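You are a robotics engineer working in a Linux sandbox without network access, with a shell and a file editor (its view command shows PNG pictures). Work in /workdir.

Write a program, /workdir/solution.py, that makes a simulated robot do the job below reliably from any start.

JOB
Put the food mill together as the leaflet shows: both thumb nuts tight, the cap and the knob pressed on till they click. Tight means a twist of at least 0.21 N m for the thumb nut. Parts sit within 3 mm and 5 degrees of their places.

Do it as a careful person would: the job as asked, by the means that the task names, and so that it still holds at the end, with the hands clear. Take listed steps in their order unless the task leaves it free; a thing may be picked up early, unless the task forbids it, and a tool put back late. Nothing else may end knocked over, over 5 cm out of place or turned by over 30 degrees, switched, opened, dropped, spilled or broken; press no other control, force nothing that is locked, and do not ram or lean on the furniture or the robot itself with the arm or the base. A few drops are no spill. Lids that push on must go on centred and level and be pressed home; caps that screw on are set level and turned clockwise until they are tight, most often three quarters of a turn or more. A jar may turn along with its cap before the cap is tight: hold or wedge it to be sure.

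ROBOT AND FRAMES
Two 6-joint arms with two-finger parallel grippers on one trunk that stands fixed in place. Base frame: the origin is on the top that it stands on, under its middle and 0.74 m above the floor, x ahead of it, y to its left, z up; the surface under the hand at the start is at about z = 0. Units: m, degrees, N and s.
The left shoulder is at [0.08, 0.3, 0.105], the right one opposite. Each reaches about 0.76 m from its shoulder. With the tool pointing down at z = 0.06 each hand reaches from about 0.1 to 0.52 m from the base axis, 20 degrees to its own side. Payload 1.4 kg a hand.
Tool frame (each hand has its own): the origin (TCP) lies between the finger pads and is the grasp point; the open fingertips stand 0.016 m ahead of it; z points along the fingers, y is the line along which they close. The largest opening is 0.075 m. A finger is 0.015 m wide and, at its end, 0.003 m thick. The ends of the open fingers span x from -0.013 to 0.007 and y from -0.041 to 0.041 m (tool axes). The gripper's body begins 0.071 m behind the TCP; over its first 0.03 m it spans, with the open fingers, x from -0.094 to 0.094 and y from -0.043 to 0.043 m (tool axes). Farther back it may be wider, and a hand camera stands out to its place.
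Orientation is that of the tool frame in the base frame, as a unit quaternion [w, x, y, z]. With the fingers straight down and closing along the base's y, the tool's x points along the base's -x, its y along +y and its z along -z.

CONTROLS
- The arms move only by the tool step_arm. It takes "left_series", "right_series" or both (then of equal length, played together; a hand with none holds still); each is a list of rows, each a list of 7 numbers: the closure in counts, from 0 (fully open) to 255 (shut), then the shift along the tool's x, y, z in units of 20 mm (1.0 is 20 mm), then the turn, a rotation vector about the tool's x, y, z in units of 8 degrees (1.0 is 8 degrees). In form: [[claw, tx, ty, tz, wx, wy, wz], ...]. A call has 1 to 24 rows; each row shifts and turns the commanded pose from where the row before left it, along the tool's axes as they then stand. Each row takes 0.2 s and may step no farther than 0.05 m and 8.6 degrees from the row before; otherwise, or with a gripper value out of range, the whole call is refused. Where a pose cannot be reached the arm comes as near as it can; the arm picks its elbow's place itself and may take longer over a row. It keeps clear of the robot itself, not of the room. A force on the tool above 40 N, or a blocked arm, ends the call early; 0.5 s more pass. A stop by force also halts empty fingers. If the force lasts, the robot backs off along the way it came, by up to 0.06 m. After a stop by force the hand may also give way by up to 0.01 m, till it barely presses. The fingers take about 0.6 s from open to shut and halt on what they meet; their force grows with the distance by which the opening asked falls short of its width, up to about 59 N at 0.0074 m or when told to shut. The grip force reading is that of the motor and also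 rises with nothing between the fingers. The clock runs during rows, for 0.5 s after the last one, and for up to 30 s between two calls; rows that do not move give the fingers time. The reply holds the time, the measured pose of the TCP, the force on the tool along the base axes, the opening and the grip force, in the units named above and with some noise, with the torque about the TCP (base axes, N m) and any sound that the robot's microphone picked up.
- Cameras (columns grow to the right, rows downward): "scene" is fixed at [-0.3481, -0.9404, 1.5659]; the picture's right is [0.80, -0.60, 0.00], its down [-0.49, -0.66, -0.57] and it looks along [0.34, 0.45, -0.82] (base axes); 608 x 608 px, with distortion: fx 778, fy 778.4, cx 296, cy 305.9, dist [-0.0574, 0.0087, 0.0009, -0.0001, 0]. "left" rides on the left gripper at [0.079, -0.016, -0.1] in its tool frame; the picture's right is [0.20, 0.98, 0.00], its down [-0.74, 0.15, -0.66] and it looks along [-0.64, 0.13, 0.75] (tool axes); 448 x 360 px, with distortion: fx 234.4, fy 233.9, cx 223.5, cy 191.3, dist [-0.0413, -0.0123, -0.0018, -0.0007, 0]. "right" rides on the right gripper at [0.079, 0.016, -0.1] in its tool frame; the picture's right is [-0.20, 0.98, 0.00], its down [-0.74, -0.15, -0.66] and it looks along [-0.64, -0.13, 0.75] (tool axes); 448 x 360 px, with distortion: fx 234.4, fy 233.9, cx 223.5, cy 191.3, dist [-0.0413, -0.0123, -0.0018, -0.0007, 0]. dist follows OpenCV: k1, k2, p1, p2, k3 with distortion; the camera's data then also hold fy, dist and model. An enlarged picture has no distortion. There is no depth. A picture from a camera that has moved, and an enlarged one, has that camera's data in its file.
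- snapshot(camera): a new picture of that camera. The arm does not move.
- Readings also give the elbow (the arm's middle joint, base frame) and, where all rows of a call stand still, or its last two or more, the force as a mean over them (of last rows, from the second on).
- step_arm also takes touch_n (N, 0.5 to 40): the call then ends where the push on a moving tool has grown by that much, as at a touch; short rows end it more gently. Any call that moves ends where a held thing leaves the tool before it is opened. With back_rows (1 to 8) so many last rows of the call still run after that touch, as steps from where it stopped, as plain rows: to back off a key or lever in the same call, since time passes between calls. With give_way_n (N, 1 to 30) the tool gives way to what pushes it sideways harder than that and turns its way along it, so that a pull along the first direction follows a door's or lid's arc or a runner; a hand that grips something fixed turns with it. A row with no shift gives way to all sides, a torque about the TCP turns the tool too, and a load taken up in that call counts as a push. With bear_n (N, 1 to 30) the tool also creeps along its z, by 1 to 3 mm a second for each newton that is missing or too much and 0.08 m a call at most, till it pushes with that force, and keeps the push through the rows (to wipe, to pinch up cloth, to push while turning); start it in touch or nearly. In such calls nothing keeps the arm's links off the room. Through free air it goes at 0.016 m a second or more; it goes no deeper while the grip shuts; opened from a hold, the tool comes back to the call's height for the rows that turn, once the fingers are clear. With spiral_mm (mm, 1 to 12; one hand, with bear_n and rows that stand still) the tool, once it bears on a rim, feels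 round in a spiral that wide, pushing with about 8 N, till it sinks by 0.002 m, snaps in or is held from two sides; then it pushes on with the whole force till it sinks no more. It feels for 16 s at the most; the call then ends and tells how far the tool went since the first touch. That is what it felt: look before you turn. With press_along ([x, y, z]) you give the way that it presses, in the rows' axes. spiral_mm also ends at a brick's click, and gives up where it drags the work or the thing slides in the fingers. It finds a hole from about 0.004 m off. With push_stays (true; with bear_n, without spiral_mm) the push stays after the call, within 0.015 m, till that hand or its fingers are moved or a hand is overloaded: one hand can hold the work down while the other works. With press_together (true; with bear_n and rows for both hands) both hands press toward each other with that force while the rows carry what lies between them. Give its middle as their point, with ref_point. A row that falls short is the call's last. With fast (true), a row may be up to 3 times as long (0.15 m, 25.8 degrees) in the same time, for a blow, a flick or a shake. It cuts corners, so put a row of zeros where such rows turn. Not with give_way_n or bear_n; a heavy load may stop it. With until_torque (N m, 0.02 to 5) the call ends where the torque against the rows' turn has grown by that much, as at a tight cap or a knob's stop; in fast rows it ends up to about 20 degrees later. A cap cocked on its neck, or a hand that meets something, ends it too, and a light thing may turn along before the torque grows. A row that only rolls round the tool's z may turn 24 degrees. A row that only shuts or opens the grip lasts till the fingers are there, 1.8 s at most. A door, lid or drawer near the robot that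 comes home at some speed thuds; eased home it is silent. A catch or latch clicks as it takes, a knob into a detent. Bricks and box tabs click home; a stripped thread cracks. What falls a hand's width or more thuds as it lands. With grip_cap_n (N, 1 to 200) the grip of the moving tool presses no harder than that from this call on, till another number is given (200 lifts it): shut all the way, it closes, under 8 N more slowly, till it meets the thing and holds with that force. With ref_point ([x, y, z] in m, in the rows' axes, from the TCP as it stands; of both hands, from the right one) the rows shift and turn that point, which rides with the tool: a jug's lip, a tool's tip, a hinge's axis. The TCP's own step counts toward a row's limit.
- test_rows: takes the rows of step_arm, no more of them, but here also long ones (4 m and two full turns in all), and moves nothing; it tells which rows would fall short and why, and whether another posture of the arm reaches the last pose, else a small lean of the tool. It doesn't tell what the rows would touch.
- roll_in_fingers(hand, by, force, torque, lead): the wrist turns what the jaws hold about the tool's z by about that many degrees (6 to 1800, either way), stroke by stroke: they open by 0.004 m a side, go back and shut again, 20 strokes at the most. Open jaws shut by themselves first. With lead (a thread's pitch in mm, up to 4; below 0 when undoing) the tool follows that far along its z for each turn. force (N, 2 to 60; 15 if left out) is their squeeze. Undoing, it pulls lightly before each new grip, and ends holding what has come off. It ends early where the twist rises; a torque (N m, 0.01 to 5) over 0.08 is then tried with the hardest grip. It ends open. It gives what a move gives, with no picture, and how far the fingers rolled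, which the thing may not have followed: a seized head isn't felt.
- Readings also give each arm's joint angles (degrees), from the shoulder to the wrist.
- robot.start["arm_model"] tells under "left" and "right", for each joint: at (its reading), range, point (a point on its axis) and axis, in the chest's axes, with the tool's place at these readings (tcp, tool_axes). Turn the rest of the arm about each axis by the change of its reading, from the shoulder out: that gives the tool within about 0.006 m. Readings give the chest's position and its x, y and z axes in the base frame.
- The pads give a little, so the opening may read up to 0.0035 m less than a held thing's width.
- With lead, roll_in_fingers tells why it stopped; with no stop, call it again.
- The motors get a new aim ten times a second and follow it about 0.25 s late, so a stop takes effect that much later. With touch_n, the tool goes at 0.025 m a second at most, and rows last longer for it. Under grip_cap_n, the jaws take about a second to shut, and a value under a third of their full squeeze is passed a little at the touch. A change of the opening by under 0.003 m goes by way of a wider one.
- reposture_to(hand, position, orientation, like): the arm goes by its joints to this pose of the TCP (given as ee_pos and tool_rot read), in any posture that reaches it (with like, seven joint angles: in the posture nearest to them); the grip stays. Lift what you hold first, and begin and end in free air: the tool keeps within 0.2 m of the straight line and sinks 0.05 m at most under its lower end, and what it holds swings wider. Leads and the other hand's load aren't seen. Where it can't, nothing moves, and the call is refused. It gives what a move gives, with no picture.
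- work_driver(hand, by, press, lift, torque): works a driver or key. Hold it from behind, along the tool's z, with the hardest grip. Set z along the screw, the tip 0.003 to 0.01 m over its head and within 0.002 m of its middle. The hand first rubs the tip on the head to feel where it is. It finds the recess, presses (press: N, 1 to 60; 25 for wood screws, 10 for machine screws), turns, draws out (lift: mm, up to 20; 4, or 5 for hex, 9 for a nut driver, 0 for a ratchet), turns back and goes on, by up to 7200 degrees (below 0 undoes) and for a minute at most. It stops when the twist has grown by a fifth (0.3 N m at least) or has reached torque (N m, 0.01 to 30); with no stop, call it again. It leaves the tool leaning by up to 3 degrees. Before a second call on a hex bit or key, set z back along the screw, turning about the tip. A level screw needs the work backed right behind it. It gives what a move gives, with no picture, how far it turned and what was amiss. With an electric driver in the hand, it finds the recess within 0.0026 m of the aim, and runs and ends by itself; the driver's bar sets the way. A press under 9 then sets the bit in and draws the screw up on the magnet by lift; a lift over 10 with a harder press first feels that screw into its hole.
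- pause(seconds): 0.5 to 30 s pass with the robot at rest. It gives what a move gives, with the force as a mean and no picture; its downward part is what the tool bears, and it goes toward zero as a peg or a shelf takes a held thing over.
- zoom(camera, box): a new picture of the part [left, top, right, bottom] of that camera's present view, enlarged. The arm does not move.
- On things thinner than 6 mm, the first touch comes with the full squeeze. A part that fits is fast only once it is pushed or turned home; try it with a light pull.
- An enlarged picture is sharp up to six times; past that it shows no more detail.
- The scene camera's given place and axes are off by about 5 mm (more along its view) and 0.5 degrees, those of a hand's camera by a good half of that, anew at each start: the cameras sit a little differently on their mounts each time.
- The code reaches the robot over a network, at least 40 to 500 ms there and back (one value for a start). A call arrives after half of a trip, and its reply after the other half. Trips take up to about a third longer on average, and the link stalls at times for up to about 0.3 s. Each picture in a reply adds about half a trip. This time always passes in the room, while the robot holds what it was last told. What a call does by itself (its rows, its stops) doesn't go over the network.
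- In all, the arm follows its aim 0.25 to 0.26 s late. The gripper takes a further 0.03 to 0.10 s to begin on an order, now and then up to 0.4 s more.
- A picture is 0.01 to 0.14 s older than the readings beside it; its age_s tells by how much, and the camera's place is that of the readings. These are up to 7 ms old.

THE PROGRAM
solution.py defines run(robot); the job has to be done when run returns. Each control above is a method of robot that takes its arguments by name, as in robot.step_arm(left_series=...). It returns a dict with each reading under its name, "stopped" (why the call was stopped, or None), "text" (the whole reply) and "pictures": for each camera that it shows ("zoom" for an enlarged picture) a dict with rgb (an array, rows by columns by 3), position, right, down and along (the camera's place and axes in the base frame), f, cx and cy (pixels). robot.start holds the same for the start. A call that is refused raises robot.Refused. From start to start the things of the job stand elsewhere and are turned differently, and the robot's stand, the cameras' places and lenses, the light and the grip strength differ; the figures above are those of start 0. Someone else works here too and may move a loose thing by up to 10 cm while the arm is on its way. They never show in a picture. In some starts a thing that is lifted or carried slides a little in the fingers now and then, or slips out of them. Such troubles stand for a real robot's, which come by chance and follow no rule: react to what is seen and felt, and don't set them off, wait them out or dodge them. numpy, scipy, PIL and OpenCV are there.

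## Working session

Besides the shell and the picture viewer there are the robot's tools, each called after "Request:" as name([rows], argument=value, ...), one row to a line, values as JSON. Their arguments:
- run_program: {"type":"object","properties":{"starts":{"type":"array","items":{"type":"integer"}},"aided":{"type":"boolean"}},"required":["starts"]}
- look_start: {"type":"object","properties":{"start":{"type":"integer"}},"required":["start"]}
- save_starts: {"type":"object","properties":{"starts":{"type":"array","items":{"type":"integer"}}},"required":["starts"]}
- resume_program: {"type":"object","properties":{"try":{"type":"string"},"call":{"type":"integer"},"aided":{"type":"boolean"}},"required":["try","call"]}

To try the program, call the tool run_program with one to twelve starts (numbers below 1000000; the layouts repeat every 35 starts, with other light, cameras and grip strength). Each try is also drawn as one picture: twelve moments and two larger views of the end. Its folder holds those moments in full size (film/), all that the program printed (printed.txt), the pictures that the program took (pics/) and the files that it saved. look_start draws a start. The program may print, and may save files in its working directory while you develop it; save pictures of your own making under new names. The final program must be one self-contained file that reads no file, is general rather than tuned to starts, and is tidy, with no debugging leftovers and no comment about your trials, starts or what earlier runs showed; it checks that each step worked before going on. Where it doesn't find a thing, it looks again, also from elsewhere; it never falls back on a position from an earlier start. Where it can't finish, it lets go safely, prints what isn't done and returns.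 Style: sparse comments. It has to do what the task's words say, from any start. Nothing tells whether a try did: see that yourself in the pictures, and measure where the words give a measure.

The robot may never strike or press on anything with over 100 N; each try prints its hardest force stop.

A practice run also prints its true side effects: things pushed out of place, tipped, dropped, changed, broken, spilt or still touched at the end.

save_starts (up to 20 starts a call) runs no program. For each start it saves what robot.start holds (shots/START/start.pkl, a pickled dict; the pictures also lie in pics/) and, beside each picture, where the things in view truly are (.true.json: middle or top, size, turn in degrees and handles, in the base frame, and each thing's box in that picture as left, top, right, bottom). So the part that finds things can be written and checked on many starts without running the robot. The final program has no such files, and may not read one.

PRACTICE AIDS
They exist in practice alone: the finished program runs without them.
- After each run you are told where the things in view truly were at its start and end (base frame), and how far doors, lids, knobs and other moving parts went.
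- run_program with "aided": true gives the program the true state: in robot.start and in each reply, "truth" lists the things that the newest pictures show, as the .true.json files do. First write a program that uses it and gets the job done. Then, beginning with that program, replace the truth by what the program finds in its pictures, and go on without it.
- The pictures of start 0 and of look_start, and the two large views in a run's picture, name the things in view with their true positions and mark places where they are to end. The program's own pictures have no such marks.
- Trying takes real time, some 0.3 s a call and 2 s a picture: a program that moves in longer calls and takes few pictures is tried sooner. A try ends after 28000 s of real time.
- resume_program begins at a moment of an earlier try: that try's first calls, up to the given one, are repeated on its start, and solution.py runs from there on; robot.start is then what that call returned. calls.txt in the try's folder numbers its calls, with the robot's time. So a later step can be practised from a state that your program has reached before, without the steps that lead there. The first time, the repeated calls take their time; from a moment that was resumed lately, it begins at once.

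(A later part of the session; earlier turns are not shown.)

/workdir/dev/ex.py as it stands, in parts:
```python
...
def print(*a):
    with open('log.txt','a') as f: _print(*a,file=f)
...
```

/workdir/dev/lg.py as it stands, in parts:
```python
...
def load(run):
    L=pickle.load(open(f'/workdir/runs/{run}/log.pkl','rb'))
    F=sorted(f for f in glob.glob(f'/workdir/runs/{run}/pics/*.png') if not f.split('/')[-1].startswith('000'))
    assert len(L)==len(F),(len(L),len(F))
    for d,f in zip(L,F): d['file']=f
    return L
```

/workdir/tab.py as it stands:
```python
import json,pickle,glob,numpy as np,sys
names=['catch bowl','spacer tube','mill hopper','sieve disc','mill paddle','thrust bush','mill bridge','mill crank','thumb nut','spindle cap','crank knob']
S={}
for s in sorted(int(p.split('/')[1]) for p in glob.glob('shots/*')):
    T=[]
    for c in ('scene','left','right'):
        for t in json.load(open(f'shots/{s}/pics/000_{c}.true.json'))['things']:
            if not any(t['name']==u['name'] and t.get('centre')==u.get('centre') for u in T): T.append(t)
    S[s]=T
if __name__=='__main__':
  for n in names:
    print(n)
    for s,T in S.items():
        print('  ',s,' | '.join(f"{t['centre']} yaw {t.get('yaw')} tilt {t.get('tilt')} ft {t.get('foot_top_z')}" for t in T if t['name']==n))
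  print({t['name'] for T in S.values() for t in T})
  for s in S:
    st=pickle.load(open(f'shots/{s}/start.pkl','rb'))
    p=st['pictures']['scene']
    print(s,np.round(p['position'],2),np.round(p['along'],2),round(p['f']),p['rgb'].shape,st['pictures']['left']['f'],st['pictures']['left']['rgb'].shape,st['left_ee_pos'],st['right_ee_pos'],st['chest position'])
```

```bash
cd /workdir; ls start0/pics shots/0 shots/0/pics; cat solution.py; python3 -c "
import pickle;print(pickle.load(open('dev/par.pkl','rb')))"; python3 tab.py | head -80; cat shots/0/pics/000_scene.true.json | head -c 3000
```

```text
shots/0:
pics
start.pkl

shots/0/pics:
000_left.json
000_left.png
000_left.true.json
000_right.json
000_right.png
000_right.true.json
000_scene.json
000_scene.png
000_scene.true.json

start0/pics:
000_left.json
000_left.png
000_right.json
000_right.png
000_scene.json
000_scene.png
import sys; sys.path.insert(0,'/workdir/dev')
from ex import *
def run(robot):
    e=Ex(robot); h='right'
    tr=robot.start['truth']
    y0=[t for t in tr if t['name']=='mill bridge'][0]['centre'][1]
    M=pose_of(e.last,h); p=M[:3,3]
    e.rows(h,T_(M[:3,:3],p+[0,0,0.02]))
    e.rows(h,tool(h,p+[-0.01,0,0.11],18))
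    e.rep(h,tool(h,[0.0,-0.6,0.15],0))
    for t in tr:
        if t['name'] in ('catch bowl','mill hopper','mill paddle','sieve disc','thrust bush','mill crank','thumb nut','spindle cap','crank knob'):
            e.scene_at(np.array(t['centre']),0.55*max(t['size']),t['name'])
    e.scene_at(np.array([0.257,y0-0.1,0.14]),0.03,'rod'); e.scene_at(np.array([0.257,y0-0.05,0.03]),0.08,'foot')
    c=robot.start['pictures']['scene']['position']; P=np.array([0.12,-0.66,0.13]); z=unit(P+[0,0,0.06]-c); x=unit(np.cross([0,0,-1],z)); y=np.cross(z,x)
    for name,R in (('side',np.c_[-x,-np.cross(y,x),y]),('side2',np.c_[x,np.cross(y,x),y]),('front',np.c_[-z,np.cross(y,-z),y])):
        R=R.copy(); 
        if R[2,2]>0: R[:,2]*=-1
        R[:,1]=np.cross(R[:,2],R[:,0]); T=T_(R,P); print(name,ik(h,T)/D)
        if margin(ik(h,T))<0: continue
        e.rep(h,T)
        for cl in (0,255):
            e.rows(h,pose_of(e.last,h),cl); e.scene_at(P+[0,0,0.1],0.16,name); e.scene_at(P+[0,0,0.03],0.06,name)
    e.save()
{'tube': {'ri': np.float64(4.549474472123318), 'ro': np.float64(10.85957656055792), 'h': 95, 'c': 0.5, 'rc': np.float64(10.521910568476885)}, 'bush': {'ri': np.float64(7.202147932753142), 'ro': np.float64(11.909067137580683), 'h': 27, 'c': 0.5, 'rc': np.float64(11.93687188398621)}, 'cap': {'ri': np.float64(3.245348678955539), 'ro': np.float64(10.90393203727179), 'z1': 13, 'r2': np.float64(10.489027468899996), 'z2': 15, 'r3': np.float64(9.318727317534785), 'z3': 16.4, 'r4': np.float64(7.0), 'h': 17}, 'knob': {'r0': np.float64(10.917835617478131), 'z0': 7, 'r1': np.float64(14.41367048203332), 'z1': 16, 'r2': np.float64(14.924729866124807), 'z2': 22, 'z3': 34, 'r4': np.float64(13.683234468976096), 'z4': 38.5, 'r5': np.float64(10.7771133210641), 'z5': 41, 'r6': np.float64(6.0), 'h':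 42}, 'nut': {'ri': np.float64(4.315929799986667), 'rc': np.float64(9.564593135703694), 'zc': np.float64(5.017815292508947), 'ro': np.float64(14.389973593267586), 'a': np.float64(0.5155122483882284), 'zt': np.float64(17.033353924769756), 'h': 18}, 'bowl': {'r0': np.float64(41.561243842697415), 'r1': np.float64(55.92604625499755), 'z1': 12, 'r2': np.float64(62.39067770384496), 'z2': 26, 'ro': np.float64(69.93347551914545), 'zo': np.float64(44.65180211434321), 'ri': np.float64(68.61539316746065), 'h': 46, 'rb': np.float64(42.30388753938852)}, 'sieve': {'r': 47, 't': np.float64(0.012435684173586382), 'rp': np.float64(6.116455424933456), 'zc': np.float64(19.158289340901224), 'rt': np.float64(4.1837111254913655), 'h': 23}, 'hopper': {'ri': np.float64(41.93756882650353), 'r0': np.float64(49.76025642105392), 'z0': np.float64(10.636878548742104), 'ro': np.float64(81.24373451408485), 'zo': np.float64(58.93606258205977), 'rr': np.float64(78.4931815599408), 'h': 59, 'w': np.float64(1.7771103113826876), 'zl': np.float64(3.3060696260328095), 'e': 117, 'sp': 102, 'b': np.float64(14.906780222008829), 'rh': np.float64(5.02013491153161), 'e0': np.float64(58.41175439290444), 'e1': 59}, 'bridge': {'a': 117, 'b': np.float64(13.827929619683664), 'h': 10, 'sp': np.float64(102.13074822296755), 'r': np.float64(4.698502371721662), 'rc': np.float64(7.749855321707965)}, 'crank': {'x0': 12, 'x1': np.float64(72.33364145639673), 'b': np.float64(12.066065898232873), 'r': np.float64(5.950432725905862), 's': np.float64(4.931083103389434), 't': np.float64(10.854685866950819), 'rp': np.float64(4.461059589263366), 'zc': np.float64(29.754811206333883), 'rt': np.float64(3.222629508156876), 'h': 31, 'L': np.float64(62.443589625753255)}, 'paddle': {'rh': np.float64(11.900775510089103), 'zh': np.float64(25.530312955453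), 'rs': np.float64(6.4073598614873255), 'zs': np.float64(65.01715907029892), 's': np.float64(3.7768999710315327), 'zq': np.float64(76.24150791441505), 'rp': np.float64(2.9087978098361207), 'rt': np.float64(1.7864591274867598), 'h': 87, 'R': np.float64(43.03703811000074), 'a0': np.float64(-0.10943987740049649), 'a1': np.float64(119.67062466270819), 'b0': np.float64(0.2712235127843219), 'b1': np.float64(15.970538129731855), 'bt': np.float64(3.1839830448432562)}}
catch bowl
   0 [0.392, -0.307, 0.039] yaw -90.0 tilt 0 ft [0.016, 0.062]
   1 [0.392, -0.207, 0.039] yaw -90.0 tilt 0 ft [0.016, 0.062]
   2 [0.392, -0.207, 0.039] yaw -90.0 tilt 0 ft [0.016, 0.062]
   3 [0.392, -0.507, 0.039] yaw -90.0 tilt 0 ft [0.016, 0.062]
   4 [0.392, -0.507, 0.039] yaw -90.0 tilt 0 ft [0.016, 0.062]
   5 [0.392, -0.507, 0.039] yaw -90.0 tilt 0 ft [0.016, 0.062]
   6 [0.392, -0.507, 0.039] yaw -90.0 tilt 0 ft [0.016, 0.062]
   7 [0.402, -0.508, 0.039] yaw -90.0 tilt 0 ft [0.016, 0.062]
   8 [0.392, -0.507, 0.039] yaw -90.0 tilt 0 ft [0.016, 0.062]
   9 [0.392, -0.507, 0.039] yaw -90.0 tilt 0 ft [0.016, 0.062]
   10 [0.392, -0.507, 0.039] yaw -90.0 tilt 0 ft [0.016, 0.062]
   11 [0.392, -0.507, 0.039] yaw -90.0 tilt 0 ft [0.016, 0.062]
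   12 [0.392, -0.307, 0.039] yaw -90.0 tilt 0 ft [0.016, 0.062]
   13 [0.392, -0.257, 0.039] yaw -90.0 tilt 0 ft [0.016, 0.062]
   14 [0.392, -0.507, 0.039] yaw -90.0 tilt 0 ft [0.016, 0.062]
   15 [0.379, -0.508, 0.039] yaw 93.0 tilt 0 ft [0.016, 0.062]
   16 [0.392, -0.507, 0.039] yaw -90.0 tilt 0 ft [0.016, 0.062]
   17 [0.392, -0.507, 0.039] yaw -90.0 tilt 0 ft [0.016, 0.062]
   18 [0.392, -0.307, 0.039] yaw -90.0 tilt 0 ft [0.016, 0.062]
   19 [0.392, -0.507, 0.039] yaw -90.0 tilt 0 ft [0.016, 0.062]
spacer tube
   0 [0.272, -0.247, 0.064] yaw -90.0 tilt 0 ft [0.016, 0.111] | [0.207, -0.247, 0.064] yaw -90.0 tilt 0 ft [0.016, 0.111]
   1 [0.272, -0.147, 0.064] yaw -90.0 tilt 0 ft [0.016, 0.111] | [0.207, -0.147, 0.064] yaw -90.0 tilt 0 ft [0.016, 0.111]
   2 [0.272, -0.147, 0.064] yaw -90.0 tilt 0 ft [0.016, 0.111] | [0.207, -0.147, 0.064] yaw -90.0 tilt 0 ft [0.016, 0.111]
   3 [0.272, -0.447, 0.064] yaw -90.0 tilt 0 ft [0.016, 0.111] | [0.207, -0.447, 0.064] yaw -90.0 tilt 0 ft [0.016, 0.111]
   4 [0.272, -0.447, 0.064] yaw -90.0 tilt 0 ft [0.016, 0.111] | [0.207, -0.447, 0.064] yaw -90.0 tilt 0 ft [0.016, 0.111]
   5 [0.272, -0.447, 0.064] yaw -90.0 tilt 0 ft [0.016, 0.111] | [0.207, -0.447, 0.064] yaw -90.0 tilt 0 ft [0.016, 0.111]
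   6 [0.272, -0.447, 0.064] yaw -90.0 tilt 0 ft [0.016, 0.111] | [0.207, -0.447, 0.064] yaw -90.0 tilt 0 ft [0.016, 0.111]
   7 [0.272, -0.447, 0.064] yaw -90.0 tilt 0 ft [0.016, 0.111] | [0.207, -0.447, 0.064] yaw -90.0 tilt 0 ft [0.016, 0.111]
   8 [0.272, -0.447, 0.064] yaw -90.0 tilt 0 ft [0.016, 0.111] | [0.207, -0.447, 0.064] yaw -90.0 tilt 0 ft [0.016, 0.111]
   9 [0.272, -0.447, 0.064] yaw -90.0 tilt 0 ft [0.016, 0.111] | [0.207, -0.447, 0.064] yaw -90.0 tilt 0 ft [0.016, 0.111]
   10 [0.272, -0.447, 0.064] yaw -90.0 tilt 0 ft [0.016, 0.111] | [0.207, -0.447, 0.064] yaw -90.0 tilt 0 ft [0.016, 0.111]
   11 [0.272, -0.447, 0.064] yaw -90.0 tilt 0 ft [0.016, 0.111] | [0.207, -0.447, 0.064] yaw -90.0 tilt 0 ft [0.016, 0.111]
   12 [0.272, -0.247, 0.064] yaw -90.0 tilt 0 ft [0.016, 0.111] | [0.207, -0.247, 0.064] yaw -90.0 tilt 0 ft [0.016, 0.111]
   13 [0.272, -0.197, 0.064] yaw -90.0 tilt 0 ft [0.016, 0.111]
   14 [0.272, -0.447, 0.064] yaw -90.0 tilt 0 ft [0.016, 0.111] | [0.207, -0.447, 0.064] yaw -90.0 tilt 0 ft [0.016, 0.111]
   15 [0.272, -0.447, 0.064] yaw -90.0 tilt 0 ft [0.016, 0.111] | [0.207, -0.447, 0.064] yaw -90.0 tilt 0 ft [0.016, 0.111]
   16 [0.272, -0.447, 0.064] yaw -90.0 tilt 0 ft [0.016, 0.111] | [0.207, -0.447, 0.064] yaw -90.0 tilt 0 ft [0.016, 0.111]
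   17 [0.272, -0.447, 0.064] yaw -90.0 tilt 0 ft [0.016, 0.111] | [0.207, -0.447, 0.064] yaw -90.0 tilt 0 ft [0.016, 0.111]
   18 [0.272, -0.247, 0.064] yaw -90.0 tilt 0 ft [0.016, 0.111] | [0.207, -0.247, 0.064] yaw -90.0 tilt 0 ft [0.016, 0.111]
   19 [0.272, -0.447, 0.064] yaw -90.0 tilt 0 ft [0.016, 0.111] | [0.207, -0.447, 0.064] yaw -90.0 tilt 0 ft [0.016, 0.111]
mill hopper
   0 [0.38, 0.223, 0.046] yaw -90.0 tilt 0 ft [0.016, 0.075]
   1 [0.38, 0.323, 0.046] yaw -90.0 tilt 0 ft [0.016, 0.075]
   2 [0.38, 0.323, 0.046] yaw -90.0 tilt 0 ft [0.016, 0.075]
   3 [0.38, 0.023, 0.046] yaw -90.0 tilt 0 ft [0.016, 0.075]
   4 [0.38, 0.023, 0.046] yaw -90.0 tilt 0 ft [0.016, 0.075]
   5 [0.38, 0.023, 0.046] yaw -90.0 tilt 0 ft [0.016, 0.075]
   6 [0.38, 0.023, 0.046] yaw -90.0 tilt 0 ft [0.016, 0.075]
   7 [0.38, 0.023, 0.046] yaw -90.0 tilt 0 ft [0.016, 0.075]
   8 [0.38, 0.023, 0.046] yaw -90.0 tilt 0 ft [0.016, 0.075]
   9 [0.38, 0.023, 0.046] yaw -90.0 tilt 0 ft [0.016, 0.075]
   10 [0.38, 0.023, 0.046] yaw -90.0 tilt 0 ft [0.016, 0.075]
   11 [0.38, 0.023, 0.046] yaw -90.0 tilt 0 ft [0.016, 0.075]
   12 [0.342, 0.23, 0.046] yaw -91.0 tilt 0 ft [0.016, 0.075]
   13 [0.38, 0.273, 0.046] yaw -90.0 tilt 0 ft [0.016, 0.075]
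   14 [0.358, 0.02, 0.046] yaw 180.0 tilt 0 ft [0.016, 0.075]
   15 [0.38, 0.023, 0.046] yaw -90.0 tilt 0 ft [0.016, 0.075]
   16 [0.407, 0.0, 0.046] yaw 86.0 tilt 0 ft [0.016, 0.075]
   17 [0.38, 0.023, 0.046] yaw -90.0 tilt 0 ft [0.016, 0.075]
   18 [0.38, 0.223, 0.046] yaw -90.0 tilt 0 ft [0.016, 0.075]
   19 [0.38, 0.023, 0.046] yaw -90.0 tilt 0 ft [0.016, 0.075]
sieve disc
   0 [0.232, 0.143, 0.028] yaw -90.0 tilt 0 ft [0.016, 0.039]
   1 [0.198, 0.261, 0.028] yaw -98.0 tilt 0 ft [0.016, 0.039]
   2 [0.195, 0.293, 0.028] yaw 144.0 tilt 0 ft [0.016, 0.039]
   3 [0.19, -0.065, 0.028] yaw -16.0 tilt 0 ft [0.016, 0.039]
   4 [0.232, -0.057, 0.028] yaw -90.0 tilt 0 ft [0.016, 0.039]
   5 [0.144, 0.018, 0.022] yaw 87.0 tilt 14 ft [-0.001, 0.045]
   6 [0.159, 0.14, 0.026] yaw 98.0 tilt 19 ft [-0.002, 0.054]
   7 [0.205, -0.049, 0.028] yaw 35.0 tilt 0 ft [0.016, 0.039]
   8 [0.232, -0.057, 0.028] yaw -90.0 tilt 0 ft [0.016, 0.039]
   9 [0.205, -0.041, 0.028] yaw 76.0 tilt 0 ft [0.016, 0.039]
   10 [0.136, -0.054, 0.021] yaw 113.0 tilt 12 ft [-0.003, 0.046]
   11 [0.195, -0.05, 0.028] yaw 28.0 tilt 0 ft [0.016, 0.039]
   12 [0.176, 0.353, 0.027] yaw 11.0 tilt 20 ft [-0.003, 0.056]
   13 [0.197, 0.195, 0.028] yaw -55.0 tilt 0 ft [0.016, 0.039]
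   14 [0.157, -0.054, 0.025] yaw -163.0 tilt 18 ft [-0.004, 0.054]
   15 [0.22, -0.074, 0.028] yaw 87.0 tilt 0 ft [0.016, 0.039]
{"time_s": 0.0, "things": [{"name": "catch bowl", "centre": [0.392, -0.307, 0.039], "size": [0.14, 0.14, 0.046], "yaw": -90.0, "tilt": 0, "foot_top_z": [0.016, 0.062], "box": [359, 313, 420, 367]}, {"name": "spacer tube", "centre": [0.272, -0.247, 0.064], "size": [0.022, 0.021, 0.095], "yaw": -90.0, "tilt": 0, "foot_top_z": [0.016, 0.111], "box": [326, 334, 338, 361]}, {"name": "spacer tube", "centre": [0.207, -0.247, 0.064], "size": [0.022, 0.021, 0.095], "yaw": -90.0, "tilt": 0, "foot_top_z": [0.016, 0.111], "box": [306, 360, 315, 377]}, {"name": "mill hopper", "centre": [0.38, 0.223, 0.046], "size": [0.234, 0.164, 0.059], "yaw": -90.0, "tilt": 0, "foot_top_z": [0.016, 0.075], "box": [221, 171, 284, 230]}, {"name": "sieve disc", "centre": [0.232, 0.143, 0.028], "size": [0.094, 0.094, 0.023], "yaw": -90.0, "tilt": 0, "foot_top_z": [0.016, 0.039], "box": [205, 244, 242, 274]}, {"name": "mill paddle", "centre": [0.107, 0.132, 0.043], "size": [0.086, 0.086, 0.087], "yaw": 144.0, "tilt": 0, "foot_top_z": [0.0, 0.087], "box": [167, 268, 202, 301]}, {"name": "thrust bush", "centre": [0.169, -0.505, 0.014], "size": [0.024, 0.023, 0.027], "yaw": 32.0, "tilt": 0, "foot_top_z": [0.0, 0.027], "box": [361, 459, 374, 475]}, {"name": "mill bridge", "centre": [0.412, -0.062, 0.031], "size": [0.234, 0.028, 0.01], "yaw": -90.0, "tilt": 0, "foot_top_z": [0.026, 0.036], "box": [298, 241, 358, 309]}, {"name": "mill crank", "centre": [0.393, -0.437, 0.042], "size": [0.085, 0.024, 0.031], "yaw": 0.0, "tilt": 0, "foot_top_z": [0.026, 0.057], "box": [409, 371, 442, 399]}, {"name": "thumb nut", "centre": [0.125, -0.198, 0.009], "size": [0.03, 0.03, 0.018], "yaw": 27.0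, "tilt": 0, "foot_top_z": [0.0, 0.018], "box": [261, 370, 272, 382]}, {"name": "thumb nut", "centre": [0.145, -0.371, 0.009], "size": [0.03, 0.03, 0.018], "yaw": -134.0, "tilt": 0, "foot_top_z": [0.0, 0.018], "box": [314, 420, 327, 435]}, {"name": "spindle cap", "centre": [0.143, -0.288, 0.009], "size": [0.022, 0.022, 0.017], "yaw": 28.0, "tilt": 0, "foot_top_z": [0.0, 0.017], "box": [296, 399, 302, 408]}, {"name": "crank knob", "centre": [0.246, -0.511, 0.021], "size": [0.03, 0.03, 0.042], "yaw": 105.0, "tilt": 0, "foot_top_z": [0.0, 0.042], "box": [390, 438, 405, 456]}, {"name": "red napkin", "centre": [0.353, 0.462, 0.035], "corners": [[0.287, 0.442, 0.019], [0.355, 0.365, 0.036], [0.48, 0.463, 0.023], [0.335, 0.571, 0.014]], "top_z": 0.076, "box": [171, 131, 225, 185]}, {"name": "linen basket", "centre": [0.427, 0.473, 0.033], "size": [0.3, 0.224, 0.065], "yaw": 0.0, "tilt": 0, "foot_top_z": [0.0, 0.065], "box": [165, 107, 283, 202]}, {"name": "blue tea towel", "centre": [0.407, 0.494, 0.019], "corners": [[0.294, 0.541, 0.007], [0.402, 0.374, 0.005], [0.56, 0.429, 0.006], [0.407, 0.572, 0.025]], "top_z": 0.062, "box": [170, 131, 230, 172]}]}Traceback (most recent call last):
  File "/workdir/tab.py", line 19, in <module>
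    print(s,np.round(p['position'],2),np.round(p['along'],2),round(p['f']),p['rgb'].shape,st['pictures']['left']['f'],st['pictures']['left']['rgb'].shape,st['left_ee_pos'],st['right_ee_pos'],st['chest position'])
    ~~~~~^^^^^^^^^^^^^^^^^^^^^^^^^^^^^^^^^^^^^^^^^^^^^^^^^^^^^^^^^^^^^^^^^^^^^^^^^^^^^^^^^^^^^^^^^^^^^^^^^^^^^^^^^^^^^^^^^^^^^^^^^^^^^^^^^^^^^^^^^^^^^^^^^^^^^^^^^^^^^^^^^^^^^^^^^^^^^^^^^^^^^^^^^^^^^^^^^^^^^^^^^^^
BrokenPipeError: [Errno 32] Broken pipe
```

View /workdir/start0/pics/000_scene.png

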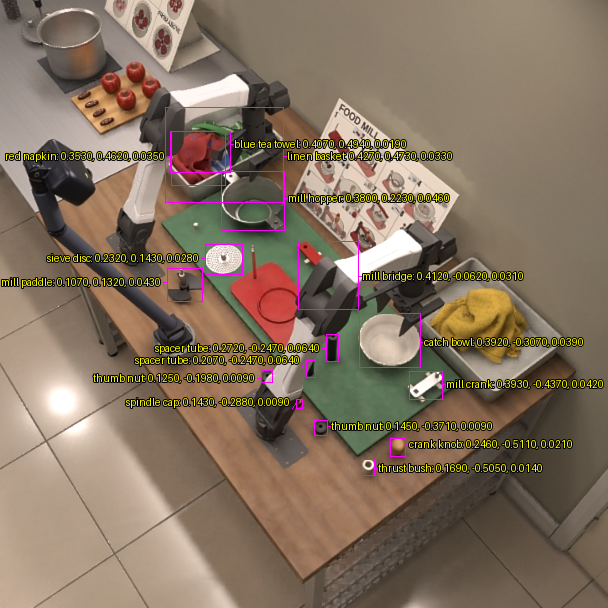

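```bash
cd /workdir; cat mont.py; ls runs/005_start3/pics/*.png | wc -l; python3 mont.py /tmp/m1.png 6 0.6 $(ls runs/005_start3/pics/*.png | grep -v 000_ | head -36); python3 mont.py /tmp/m2.png 6 0.6 $(ls runs/004_start1/pics/*.png | grep -v 000_ | head -24); python3 tab.py 2>/dev/null | sed -n 81,260p
```

```text
import sys
from PIL import Image, ImageDraw
def mont(files,out,cols=2,scale=1.0,label=True):
    ims=[Image.open(f).convert('RGB') for f in files]
    ims=[i.resize((int(i.width*scale),int(i.height*scale)),Image.LANCZOS) for i in ims]
    w=max(i.width for i in ims);h=max(i.height for i in ims)
    rows=(len(ims)+cols-1)//cols
    M=Image.new('RGB',(w*cols,h*rows))
    for k,i in enumerate(ims):
        if label:
            d=ImageDraw.Draw(i); t='/'.join(files[k].split('/')[-3:]).replace('/pics','')[-34:]
            d.rectangle([0,0,6*len(t)+4,11],fill=(0,0,0)); d.text((2,0),t,fill=(255,255,0))
        M.paste(i,((k%cols)*w,(k//cols)*h))
    M.save(out)
if __name__=='__main__':
    mont(sys.argv[4:],sys.argv[1],int(sys.argv[2]),float(sys.argv[3]))
80
   16 [0.136, -0.069, 0.021] yaw -11.0 tilt 12 ft [-0.002, 0.044]
   17 [0.232, -0.057, 0.028] yaw -90.0 tilt 0 ft [0.016, 0.039]
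   18 [0.202, 0.363, 0.024] yaw -157.0 tilt 16 ft [-0.004, 0.052]
   19 [0.14, -0.027, 0.022] yaw -166.0 tilt 13 ft [-0.002, 0.046]
mill paddle
   0 [0.107, 0.132, 0.043] yaw 144.0 tilt 0 ft [0.0, 0.087]
   1 [0.136, 0.391, 0.045] yaw 75.0 tilt 10 ft [-0.007, 0.097]
   2 [0.166, 0.473, 0.044] yaw 171.0 tilt 5 ft [-0.003, 0.091]
   3 [0.127, 0.095, 0.045] yaw 93.0 tilt 10 ft [-0.007, 0.097]
   4 [0.185, 0.11, 0.059] yaw 6.0 tilt 0 ft [0.016, 0.103]
   5 [0.197, 0.179, 0.045] yaw 157.0 tilt 7 ft [-0.006, 0.095]
   6 [0.116, -0.008, 0.043] yaw 73.0 tilt 0 ft [0.0, 0.087]
   7 
   8 [0.208, 0.13, 0.059] yaw -75.0 tilt 0 ft [0.016, 0.103]
   9 [0.138, 0.108, 0.045] yaw -125.0 tilt 7 ft [-0.004, 0.093]
   10 [0.188, 0.146, 0.059] yaw 171.0 tilt 0 ft [0.016, 0.103]
   11 [0.178, 0.077, 0.059] yaw 10.0 tilt 0 ft [0.016, 0.103]
   12 [0.112, 0.123, 0.043] yaw -150.0 tilt 0 ft [0.0, 0.087]
   13 [0.207, 0.374, 0.059] yaw 14.0 tilt 0 ft [0.016, 0.103]
   14 [0.139, 0.082, 0.045] yaw -125.0 tilt 6 ft [-0.004, 0.093]
   15 [0.132, 0.067, 0.045] yaw 79.0 tilt 9 ft [-0.006, 0.096]
   16 [0.12, 0.132, 0.046] yaw -143.0 tilt 30 ft [-0.02, 0.112]
   17 [0.182, 0.078, 0.059] yaw -10.0 tilt 0 ft [0.016, 0.103]
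   18 [0.122, 0.024, 0.043] yaw -178.0 tilt 0 ft [0.0, 0.087]
   19 [0.136, 0.121, 0.051] yaw 139.0 tilt 20 ft [-0.01, 0.112]
thrust bush
   0 [0.169, -0.505, 0.014] yaw 32.0 tilt 0 ft [0.0, 0.027]
   1 [0.122, 0.02, 0.014] yaw 127.0 tilt 0 ft [0.0, 0.027]
   2 [0.124, -0.242, 0.014] yaw 110.0 tilt 0 ft [0.0, 0.027]
   3 [0.135, -0.536, 0.014] yaw -92.0 tilt 0 ft [0.0, 0.027]
   4 [0.252, -0.517, 0.03] yaw 168.0 tilt 0 ft [0.016, 0.043]
   5 [0.138, -0.526, 0.011] yaw 79.0 tilt 90 ft [-0.003, 0.026]
   6 [0.177, -0.647, 0.03] yaw -173.0 tilt 0 ft [0.016, 0.043]
   7 [0.134, -0.603, 0.011] yaw 102.0 tilt 90 ft [-0.003, 0.026]
   8 [0.472, -0.379, 0.03] yaw 123.0 tilt 0 ft [0.016, 0.043]
   9 [0.444, -0.691, 0.014] yaw 81.0 tilt 0 ft [0.0, 0.027]
   10 [0.443, -0.718, 0.014] yaw 177.0 tilt 0 ft [0.0, 0.027]
   11 [0.147, -0.596, 0.014] yaw -84.0 tilt 0 ft [0.0, 0.027]
   12 [0.467, -0.157, 0.03] yaw 105.0 tilt 0 ft [0.016, 0.043]
   13 [0.367, -0.442, 0.014] yaw 24.0 tilt 0 ft [0.0, 0.027]
   14 [0.209, -0.702, 0.014] yaw -133.0 tilt 0 ft [0.0, 0.027]
   15 [0.131, -0.598, 0.011] yaw -89.0 tilt 90 ft [-0.005, 0.028]
   16 [0.259, -0.639, 0.03] yaw -19.0 tilt 0 ft [0.016, 0.043]
   17 [0.353, -0.7, 0.014] yaw -39.0 tilt 0 ft [0.0, 0.027]
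   18 [0.494, -0.197, 0.011] yaw -86.0 tilt 90 ft [0.0, 0.023]
   19 [0.145, -0.536, 0.011] yaw -102.0 tilt 90 ft [-0.005, 0.028]
mill bridge
   0 [0.412, -0.062, 0.031] yaw -90.0 tilt 0 ft [0.026, 0.036]
   1 [0.412, 0.038, 0.031] yaw -90.0 tilt 0 ft [0.026, 0.036]
   2 [0.412, 0.038, 0.031] yaw -90.0 tilt 0 ft [0.026, 0.036]
   3 [0.412, -0.262, 0.031] yaw -90.0 tilt 0 ft [0.026, 0.036]
   4 [0.412, -0.262, 0.031] yaw -90.0 tilt 0 ft [0.026, 0.036]
   5 [0.412, -0.262, 0.031] yaw -90.0 tilt 0 ft [0.026, 0.036]
   6 [0.412, -0.262, 0.031] yaw -90.0 tilt 0 ft [0.026, 0.036]
   7 [0.412, -0.262, 0.031] yaw -90.0 tilt 0 ft [0.026, 0.036]
   8 [0.412, -0.262, 0.031] yaw -90.0 tilt 0 ft [0.026, 0.036]
   9 [0.412, -0.262, 0.031] yaw -90.0 tilt 0 ft [0.026, 0.036]
   10 [0.412, -0.262, 0.031] yaw -90.0 tilt 0 ft [0.026, 0.036]
   11 [0.412, -0.262, 0.031] yaw -90.0 tilt 0 ft [0.026, 0.036]
   12 [0.412, -0.062, 0.031] yaw -90.0 tilt 0 ft [0.026, 0.036]
   13 [0.412, -0.012, 0.031] yaw -90.0 tilt 0 ft [0.026, 0.036]
   14 [0.412, -0.262, 0.031] yaw -90.0 tilt 0 ft [0.026, 0.036]
   15 [0.412, -0.262, 0.031] yaw -90.0 tilt 0 ft [0.026, 0.036]
   16 [0.412, -0.262, 0.031] yaw -90.0 tilt 0 ft [0.026, 0.036]
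   17 [0.412, -0.262, 0.031] yaw -90.0 tilt 0 ft [0.026, 0.036]
   18 [0.412, -0.062, 0.031] yaw -90.0 tilt 0 ft [0.026, 0.036]
   19 [0.412, -0.262, 0.031] yaw -90.0 tilt 0 ft [0.026, 0.036]
mill crank
   0 [0.393, -0.437, 0.042] yaw 0.0 tilt 0 ft [0.026, 0.057]
   1 [0.393, -0.337, 0.042] yaw 0.0 tilt 0 ft [0.026, 0.057]
   2 [0.393, -0.337, 0.042] yaw 0.0 tilt 0 ft [0.026, 0.057]
   3 [0.393, -0.637, 0.042] yaw 0.0 tilt 0 ft [0.026, 0.057]
   4 [0.393, -0.637, 0.042] yaw 0.0 tilt 0 ft [0.026, 0.057]
   5 [0.393, -0.637, 0.042] yaw 0.0 tilt 0 ft [0.026, 0.057]
   6 [0.393, -0.637, 0.042] yaw 0.0 tilt 0 ft [0.026, 0.057]
   7 [0.393, -0.637, 0.042] yaw 0.0 tilt 0 ft [0.026, 0.057]
   8 [0.393, -0.637, 0.042] yaw 0.0 tilt 0 ft [0.026, 0.057]
   9 [0.393, -0.637, 0.042] yaw 0.0 tilt 0 ft [0.026, 0.057]
   10 [0.393, -0.637, 0.042] yaw 0.0 tilt 0 ft [0.026, 0.057]
   11 [0.393, -0.637, 0.042] yaw 0.0 tilt 0 ft [0.026, 0.057]
   12 [0.393, -0.437, 0.042] yaw 0.0 tilt 0 ft [0.026, 0.057]
   13 [0.393, -0.387, 0.042] yaw 0.0 tilt 0 ft [0.026, 0.057]
   14 [0.393, -0.637, 0.042] yaw 0.0 tilt 0 ft [0.026, 0.057]
   15 [0.393, -0.637, 0.042] yaw 0.0 tilt 0 ft [0.026, 0.057]
   16 [0.393, -0.637, 0.042] yaw 0.0 tilt 0 ft [0.026, 0.057]
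   17 [0.393, -0.637, 0.042] yaw 0.0 tilt 0 ft [0.026, 0.057]
   18 [0.393, -0.437, 0.042] yaw 0.0 tilt 0 ft [0.026, 0.057]
   19 [0.393, -0.637, 0.042] yaw 0.0 tilt 0 ft [0.026, 0.057]
thumb nut
   0 [0.125, -0.198, 0.009] yaw 27.0 tilt 0 ft [0.0, 0.018] | [0.145, -0.371, 0.009] yaw -134.0 tilt 0 ft [0.0, 0.018]
   1 [0.109, -0.119, 0.009] yaw 24.0 tilt 0 ft [0.0, 0.018] | [0.416, -0.397, 0.009] yaw 76.0 tilt 0 ft [0.0, 0.018]
   2 [0.474, -0.029, 0.025] yaw -168.0 tilt 0 ft [0.016, 0.034] | [0.402, -0.109, 0.025] yaw 2.0 tilt 0 ft [0.016, 0.034]
   3 [0.178, -0.647, 0.025] yaw 160.0 tilt 0 ft [0.016, 0.034] | [0.267, -0.636, 0.025] yaw 82.0 tilt 0 ft [0.016, 0.034]
   4 [0.41, -0.717, 0.009] yaw 124.0 tilt 0 ft [0.0, 0.018] | [0.153, -0.498, 0.012] yaw -19.0 tilt 34 ft [-0.006, 0.031]
   5 [0.362, -0.376, 0.025] yaw 135.0 tilt 0 ft [0.016, 0.034] | [0.154, -0.565, 0.012] yaw 158.0 tilt 36 ft [-0.007, 0.031]
   6 [0.214, -0.545, 0.025] yaw 41.0 tilt 0 ft [0.016, 0.034] | [0.148, -0.493, 0.009] yaw -144.0 tilt 0 ft [0.0, 0.018]
   7 [0.138, -0.417, 0.009] yaw -76.0 tilt 0 ft [0.0, 0.018] | [0.124, -0.486, 0.009] yaw 57.0 tilt 0 ft [0.0, 0.018]
   8 [0.436, -0.701, 0.009] yaw 124.0 tilt 0 ft [0.0, 0.018] | [0.138, -0.563, 0.015] yaw -87.0 tilt 90 ft [-0.004, 0.033]
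   9 [0.256, -0.574, 0.025] yaw -116.0 tilt 0 ft [0.016, 0.034] | [0.397, -0.707, 0.009] yaw 35.0 tilt 0 ft [0.0, 0.018]
   10 [0.474, -0.256, 0.025] yaw 53.0 tilt 0 ft [0.016, 0.034] | [0.139, -0.461, 0.015] yaw 84.0 tilt 90 ft [-0.004, 0.033]
   11 [0.381, -0.734, 0.009] yaw 91.0 tilt 0 ft [0.0, 0.018] | [0.142, -0.501, 0.009] yaw 92.0 tilt 0 ft [0.0, 0.018]
   12 [0.371, -0.534, 0.009] yaw -67.0 tilt 0 ft [0.0, 0.018] | [0.308, -0.452, 0.025] yaw 127.0 tilt 0 ft [0.016, 0.034]
   13 [0.439, -0.437, 0.012] yaw -135.0 tilt 29 ft [-0.006, 0.03] | [0.152, 0.004, 0.009] yaw -74.0 tilt 0 ft [0.0, 0.018]
   14 [0.13, -0.469, 0.009] yaw -46.0 tilt 0 ft [0.0, 0.018] | [0.287, -0.664, 0.025] yaw -48.0 tilt 0 ft [0.016, 0.034]
   15 [0.264, -0.735, 0.009] yaw 171.0 tilt 0 ft [0.0, 0.018]
   16 [0.19, -0.608, 0.025] yaw 27.0 tilt 0 ft [0.016, 0.034] | [0.206, -0.717, 0.009] yaw 4.0 tilt 0 ft [0.0, 0.018]
   17 [0.154, -0.529, 0.012] yaw -15.0 tilt 37 ft [-0.007, 0.031] | [0.146, -0.25, 0.009] yaw 121.0 tilt 0 ft [0.0, 0.018]
   18 [0.22, -0.506, 0.009] yaw 79.0 tilt 0 ft [0.0, 0.018]
   19 [0.45, -0.702, 0.009] yaw -136.0 tilt 0 ft [0.0, 0.018] | [0.257, -0.723, 0.009] yaw 34.0 tilt 0 ft [0.0, 0.018]
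spindle cap
   0 [0.143, -0.288, 0.009] yaw 28.0 tilt 0 ft [0.0, 0.017]
   1 [0.182, -0.364, 0.025] yaw 103.0 tilt 0 ft [0.016, 0.033]
   2 [0.23, -0.366, 0.025] yaw -170.0 tilt 0 ft [0.016, 0.033]
   3 [0.244, -0.718, 0.009] yaw 168.0 tilt 0 ft [0.0, 0.017]
   4 [0.122, -0.626, 0.009] yaw -148.0 tilt 180 ft [0.0, 0.017]
   5 [0.105, -0.505, 0.009] yaw -91.0 tilt 0 ft [0.0, 0.017]
   6 [0.357, -0.695, 0.009] yaw 114.0 tilt 0 ft [0.0, 0.017]
   7 [0.174, -0.542, 0.025] yaw -90.0 tilt 0 ft [0.016, 0.033]
   8 [0.245, -0.654, 0.025] yaw 114.0 tilt 0 ft [0.016, 0.033]
   9 [0.459, -0.372, 0.025] yaw -21.0 tilt 0 ft [0.016, 0.033]
   10 [0.421, -0.408, 0.025] yaw -140.0 tilt 0 ft [0.016, 0.033]
   11 [0.132, -0.351, 0.009] yaw -170.0 tilt 0 ft [0.0, 0.017]
   12 
   13 [0.133, -0.332, 0.009] yaw 23.0 tilt 0 ft [0.0, 0.017]
   14 [0.294, -0.613, 0.025] yaw -3.0 tilt 0 ft [0.016, 0.033]
   15 [0.38, -0.71, 0.009] yaw 10.0 tilt 180 ft [0.0, 0.017]
   16 [0.399, -0.731, 0.009] yaw -36.0 tilt 0 ft [0.0, 0.017]
   17 [0.143, -0.316, 0.009] yaw 170.0 tilt 0 ft [0.0, 0.017]
   18 [0.113, -0.236, 0.009] yaw 140.0 tilt 0 ft [0.0, 0.017]
   19 [0.108, -0.526, 0.009] yaw -165.0 tilt 0 ft [0.0, 0.017]
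crank knob
   0 [0.246, -0.511, 0.021] yaw 105.0 tilt 0 ft [0.0, 0.042]
   1 
   2 [0.108, -0.122, 0.021] yaw -177.0 tilt 0 ft [0.0, 0.042]
   3 [0.369, -0.726, 0.021] yaw 151.0 tilt 0 ft [0.0, 0.042]
   4 [0.217, -0.572, 0.037] yaw 55.0 tilt 0 ft [0.016, 0.058]
   5 [0.279, -0.542, 0.037] yaw 119.0 tilt 0 ft [0.016, 0.058]
   6 [0.29, -0.712, 0.021] yaw 45.0 tilt 0 ft [0.0, 0.042]
   7 [0.31, -0.702, 0.021] yaw 179.0 tilt 0 ft [0.0, 0.042]
   8 [0.17, -0.645, 0.037] yaw 38.0 tilt 0 ft [0.016, 0.058]
   9 [0.325, -0.789, 0.015] yaw 10.0 tilt 79 ft [-0.01, 0.039]
   10 [0.235, -0.74, 0.021] yaw 39.0 tilt 0 ft [0.0, 0.042]
   11 [0.32, -0.699, 0.021] yaw -17.0 tilt 0 ft [0.0, 0.042]
   12 [0.194, -0.524, 0.021] yaw 57.0 tilt 0 ft [0.0, 0.042]
   13 [0.306, -0.475, 0.021] yaw -178.0 tilt 0 ft [0.0, 0.042]
   14 [0.112, -0.535, 0.021] yaw -33.0 tilt 0 ft [0.0, 0.042]
   15 [0.23, -0.708, 0.015] yaw -55.0 tilt 79 ft [-0.006, 0.035]
   16 [0.346, -0.735, 0.021] yaw -87.0 tilt 0 ft [0.0, 0.042]
   17 [0.134, -0.614, 0.021] yaw 157.0 tilt 0 ft [0.0, 0.042]
   18 [0.135, -0.126, 0.021] yaw -23.0 tilt 0 ft [0.0, 0.042]
   19 [0.29, -0.649, 0.037] yaw -26.0 tilt 0 ft [0.016, 0.058]
{'crank knob', 'sieve disc', 'mill hopper', 'shirt basket', 'red napkin', 'thumb nut', 'linen basket', 'blue tea towel', 'yellow t-shirt', 'mill leaflet', 'green dish cloth', 'mill bridge', 'catch bowl', 'mill crank', 'spacer tube', 'mill paddle', 'thrust bush', 'spindle cap'}
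0 [-0.35 -0.94  1.57] [ 0.34  0.45 -0.82] 778 (608, 608, 3) 234.4 (360, 448, 3) [0.3978, 0.2945, 0.1155] [0.3987, -0.2956, 0.1208] [-0.0001, 0.0001, 0.1051]
1 [-0.12 -0.47  0.98] [ 0.35  0.43 -0.83] 591 (608, 608, 3) 234.4 (360, 448, 3) [0.3933, 0.2954, 0.1177] [0.3987, -0.2948, 0.1224] [-0.0001, 0.0001, 0.105]
2 [-0.13 -0.42  0.94] [ 0.35  0.39 -0.85] 600 (608, 608, 3) 234.4 (360, 448, 3) [0.3987, 0.2944, 0.1155] [0.3994, -0.2943, 0.1229] [0.0001, -0.0, 0.1049]
3 [-0.2  -1.51  0.44] [ 0.35  0.9  -0.26] 778 (608, 608, 3) 234.4 (360, 448, 3) [0.3966, 0.2954, 0.1156] [0.3985, -0.295, 0.1211] [0.0003, 0.0001, 0.105]
4 [-0.36 -1.32  1.42] [ 0.38  0.56 -0.74] 778 (608, 608, 3) 234.4 (360, 448, 3) [0.3996, 0.295, 0.1076] [0.3993, -0.2952, 0.1208] [-0.0, -0.0, 0.1051]
5 [-0.07 -1.    0.66] [ 0.34  0.72 -0.6 ] 596 (608, 608, 3) 234.4 (360, 448, 3) [0.3965, 0.2942, 0.1156] [0.3993, -0.2944, 0.121] [0.0, -0.0002, 0.105]
6 [-0.45 -1.4   1.29] [ 0.41  0.63 -0.66] 778 (608, 608, 3) 234.4 (360, 448, 3) [0.393, 0.2945, 0.1164] [0.3991, -0.295, 0.1208] [0.0, 0.0001, 0.1052]
7 [0.07 0.62 0.72] [ 0.16 -0.77 -0.62] 622 (608, 608, 3) 234.4 (360, 448, 3) [0.3964, 0.2947, 0.11] [0.0678, -0.5704, 0.1115] [-0.0001, 0.0001, 0.105]
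8 [-0.48 -1.08  1.55] [ 0.44  0.42 -0.79] 778 (608, 608, 3) 234.4 (360, 448, 3) [0.3982, 0.2948, 0.1153] [0.1885, -0.6289, 0.1172] [-0.0, -0.0001, 0.1049]
9 [-0.4   0.74  0.88] [ 0.54 -0.65 -0.54] 778 (608, 608, 3) 234.4 (360, 448, 3) [0.397, 0.294, 0.1156] [0.1912, -0.6297, 0.1171] [-0.0001, -0.0, 0.1049]
10 [-0.02  0.53  0.78] [ 0.33 -0.69 -0.65] 602 (608, 608, 3) 234.4 (360, 448, 3) [0.3972, 0.2948, 0.1155] [0.189, -0.6281, 0.118] [-0.0001, -0.0001, 0.105]
11 [-0.03  0.45  0.92] [ 0.23 -0.65 -0.72] 629 (608, 608, 3) 234.4 (360, 448, 3) [0.3992, 0.2944, 0.108] [0.0847, -0.6422, 0.1178] [0.0001, 0.0, 0.1053]
12 [-0.31  0.7   1.11] [ 0.38 -0.52 -0.76] 778 (608, 608, 3) 234.4 (360, 448, 3) [0.3978, 0.2947, 0.1161] [0.3987, -0.2948, 0.121] [0.0001, -0.0001, 0.105]
13 [-0.18 -1.1   1.43] [ 0.28  0.59 -0.75] 778 (608, 608, 3) 234.4 (360, 448, 3) [0.3962, 0.2945, 0.1156] [0.3987, -0.2947, 0.1206] [0.0, -0.0001, 0.105]
14 [-0.25 -0.79  0.88] [ 0.46  0.45 -0.77] 584 (608, 608, 3) 234.4 (360, 448, 3) [0.397, 0.2942, 0.1153] [0.3994, -0.2947, 0.1208] [0.0001, 0.0001, 0.1049]
15 [-0.01 -0.49  1.14] [ 0.21  0.13 -0.97] 545 (608, 608, 3) 234.4 (360, 448, 3) [0.3978, 0.2945, 0.1157] [0.3985, -0.2951, 0.1211] [0.0001, 0.0001, 0.105]
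16 [-0.01 -0.47  1.16] [ 0.19  0.16 -0.97] 545 (608, 608, 3) 234.4 (360, 448, 3) [0.3948, 0.2945, 0.1157] [0.3991, -0.2953, 0.1205] [0.0, -0.0, 0.1052]
17 [-0.22  0.49  0.77] [ 0.43 -0.68 -0.59] 740 (608, 608, 3) 234.4 (360, 448, 3) [0.3975, 0.2956, 0.115] [0.1894, -0.63, 0.1175] [0.0001, 0.0001, 0.1049]
18 [-0.09  0.81  1.16] [ 0.22 -0.6  -0.77] 696 (608, 608, 3) 234.4 (360, 448, 3) [0.3986, 0.2941, 0.1169] [0.3983, -0.2951, 0.1221] [-0.0001, -0.0, 0.1049]
19 [-0.6  -0.98  1.01] [ 0.64  0.46 -0.62] 736 (608, 608, 3) 234.4 (360, 448, 3) [0.3975, 0.2955, 0.1163] [0.1897, -0.6301, 0.1179] [-0.0002, -0.0, 0.105]
```

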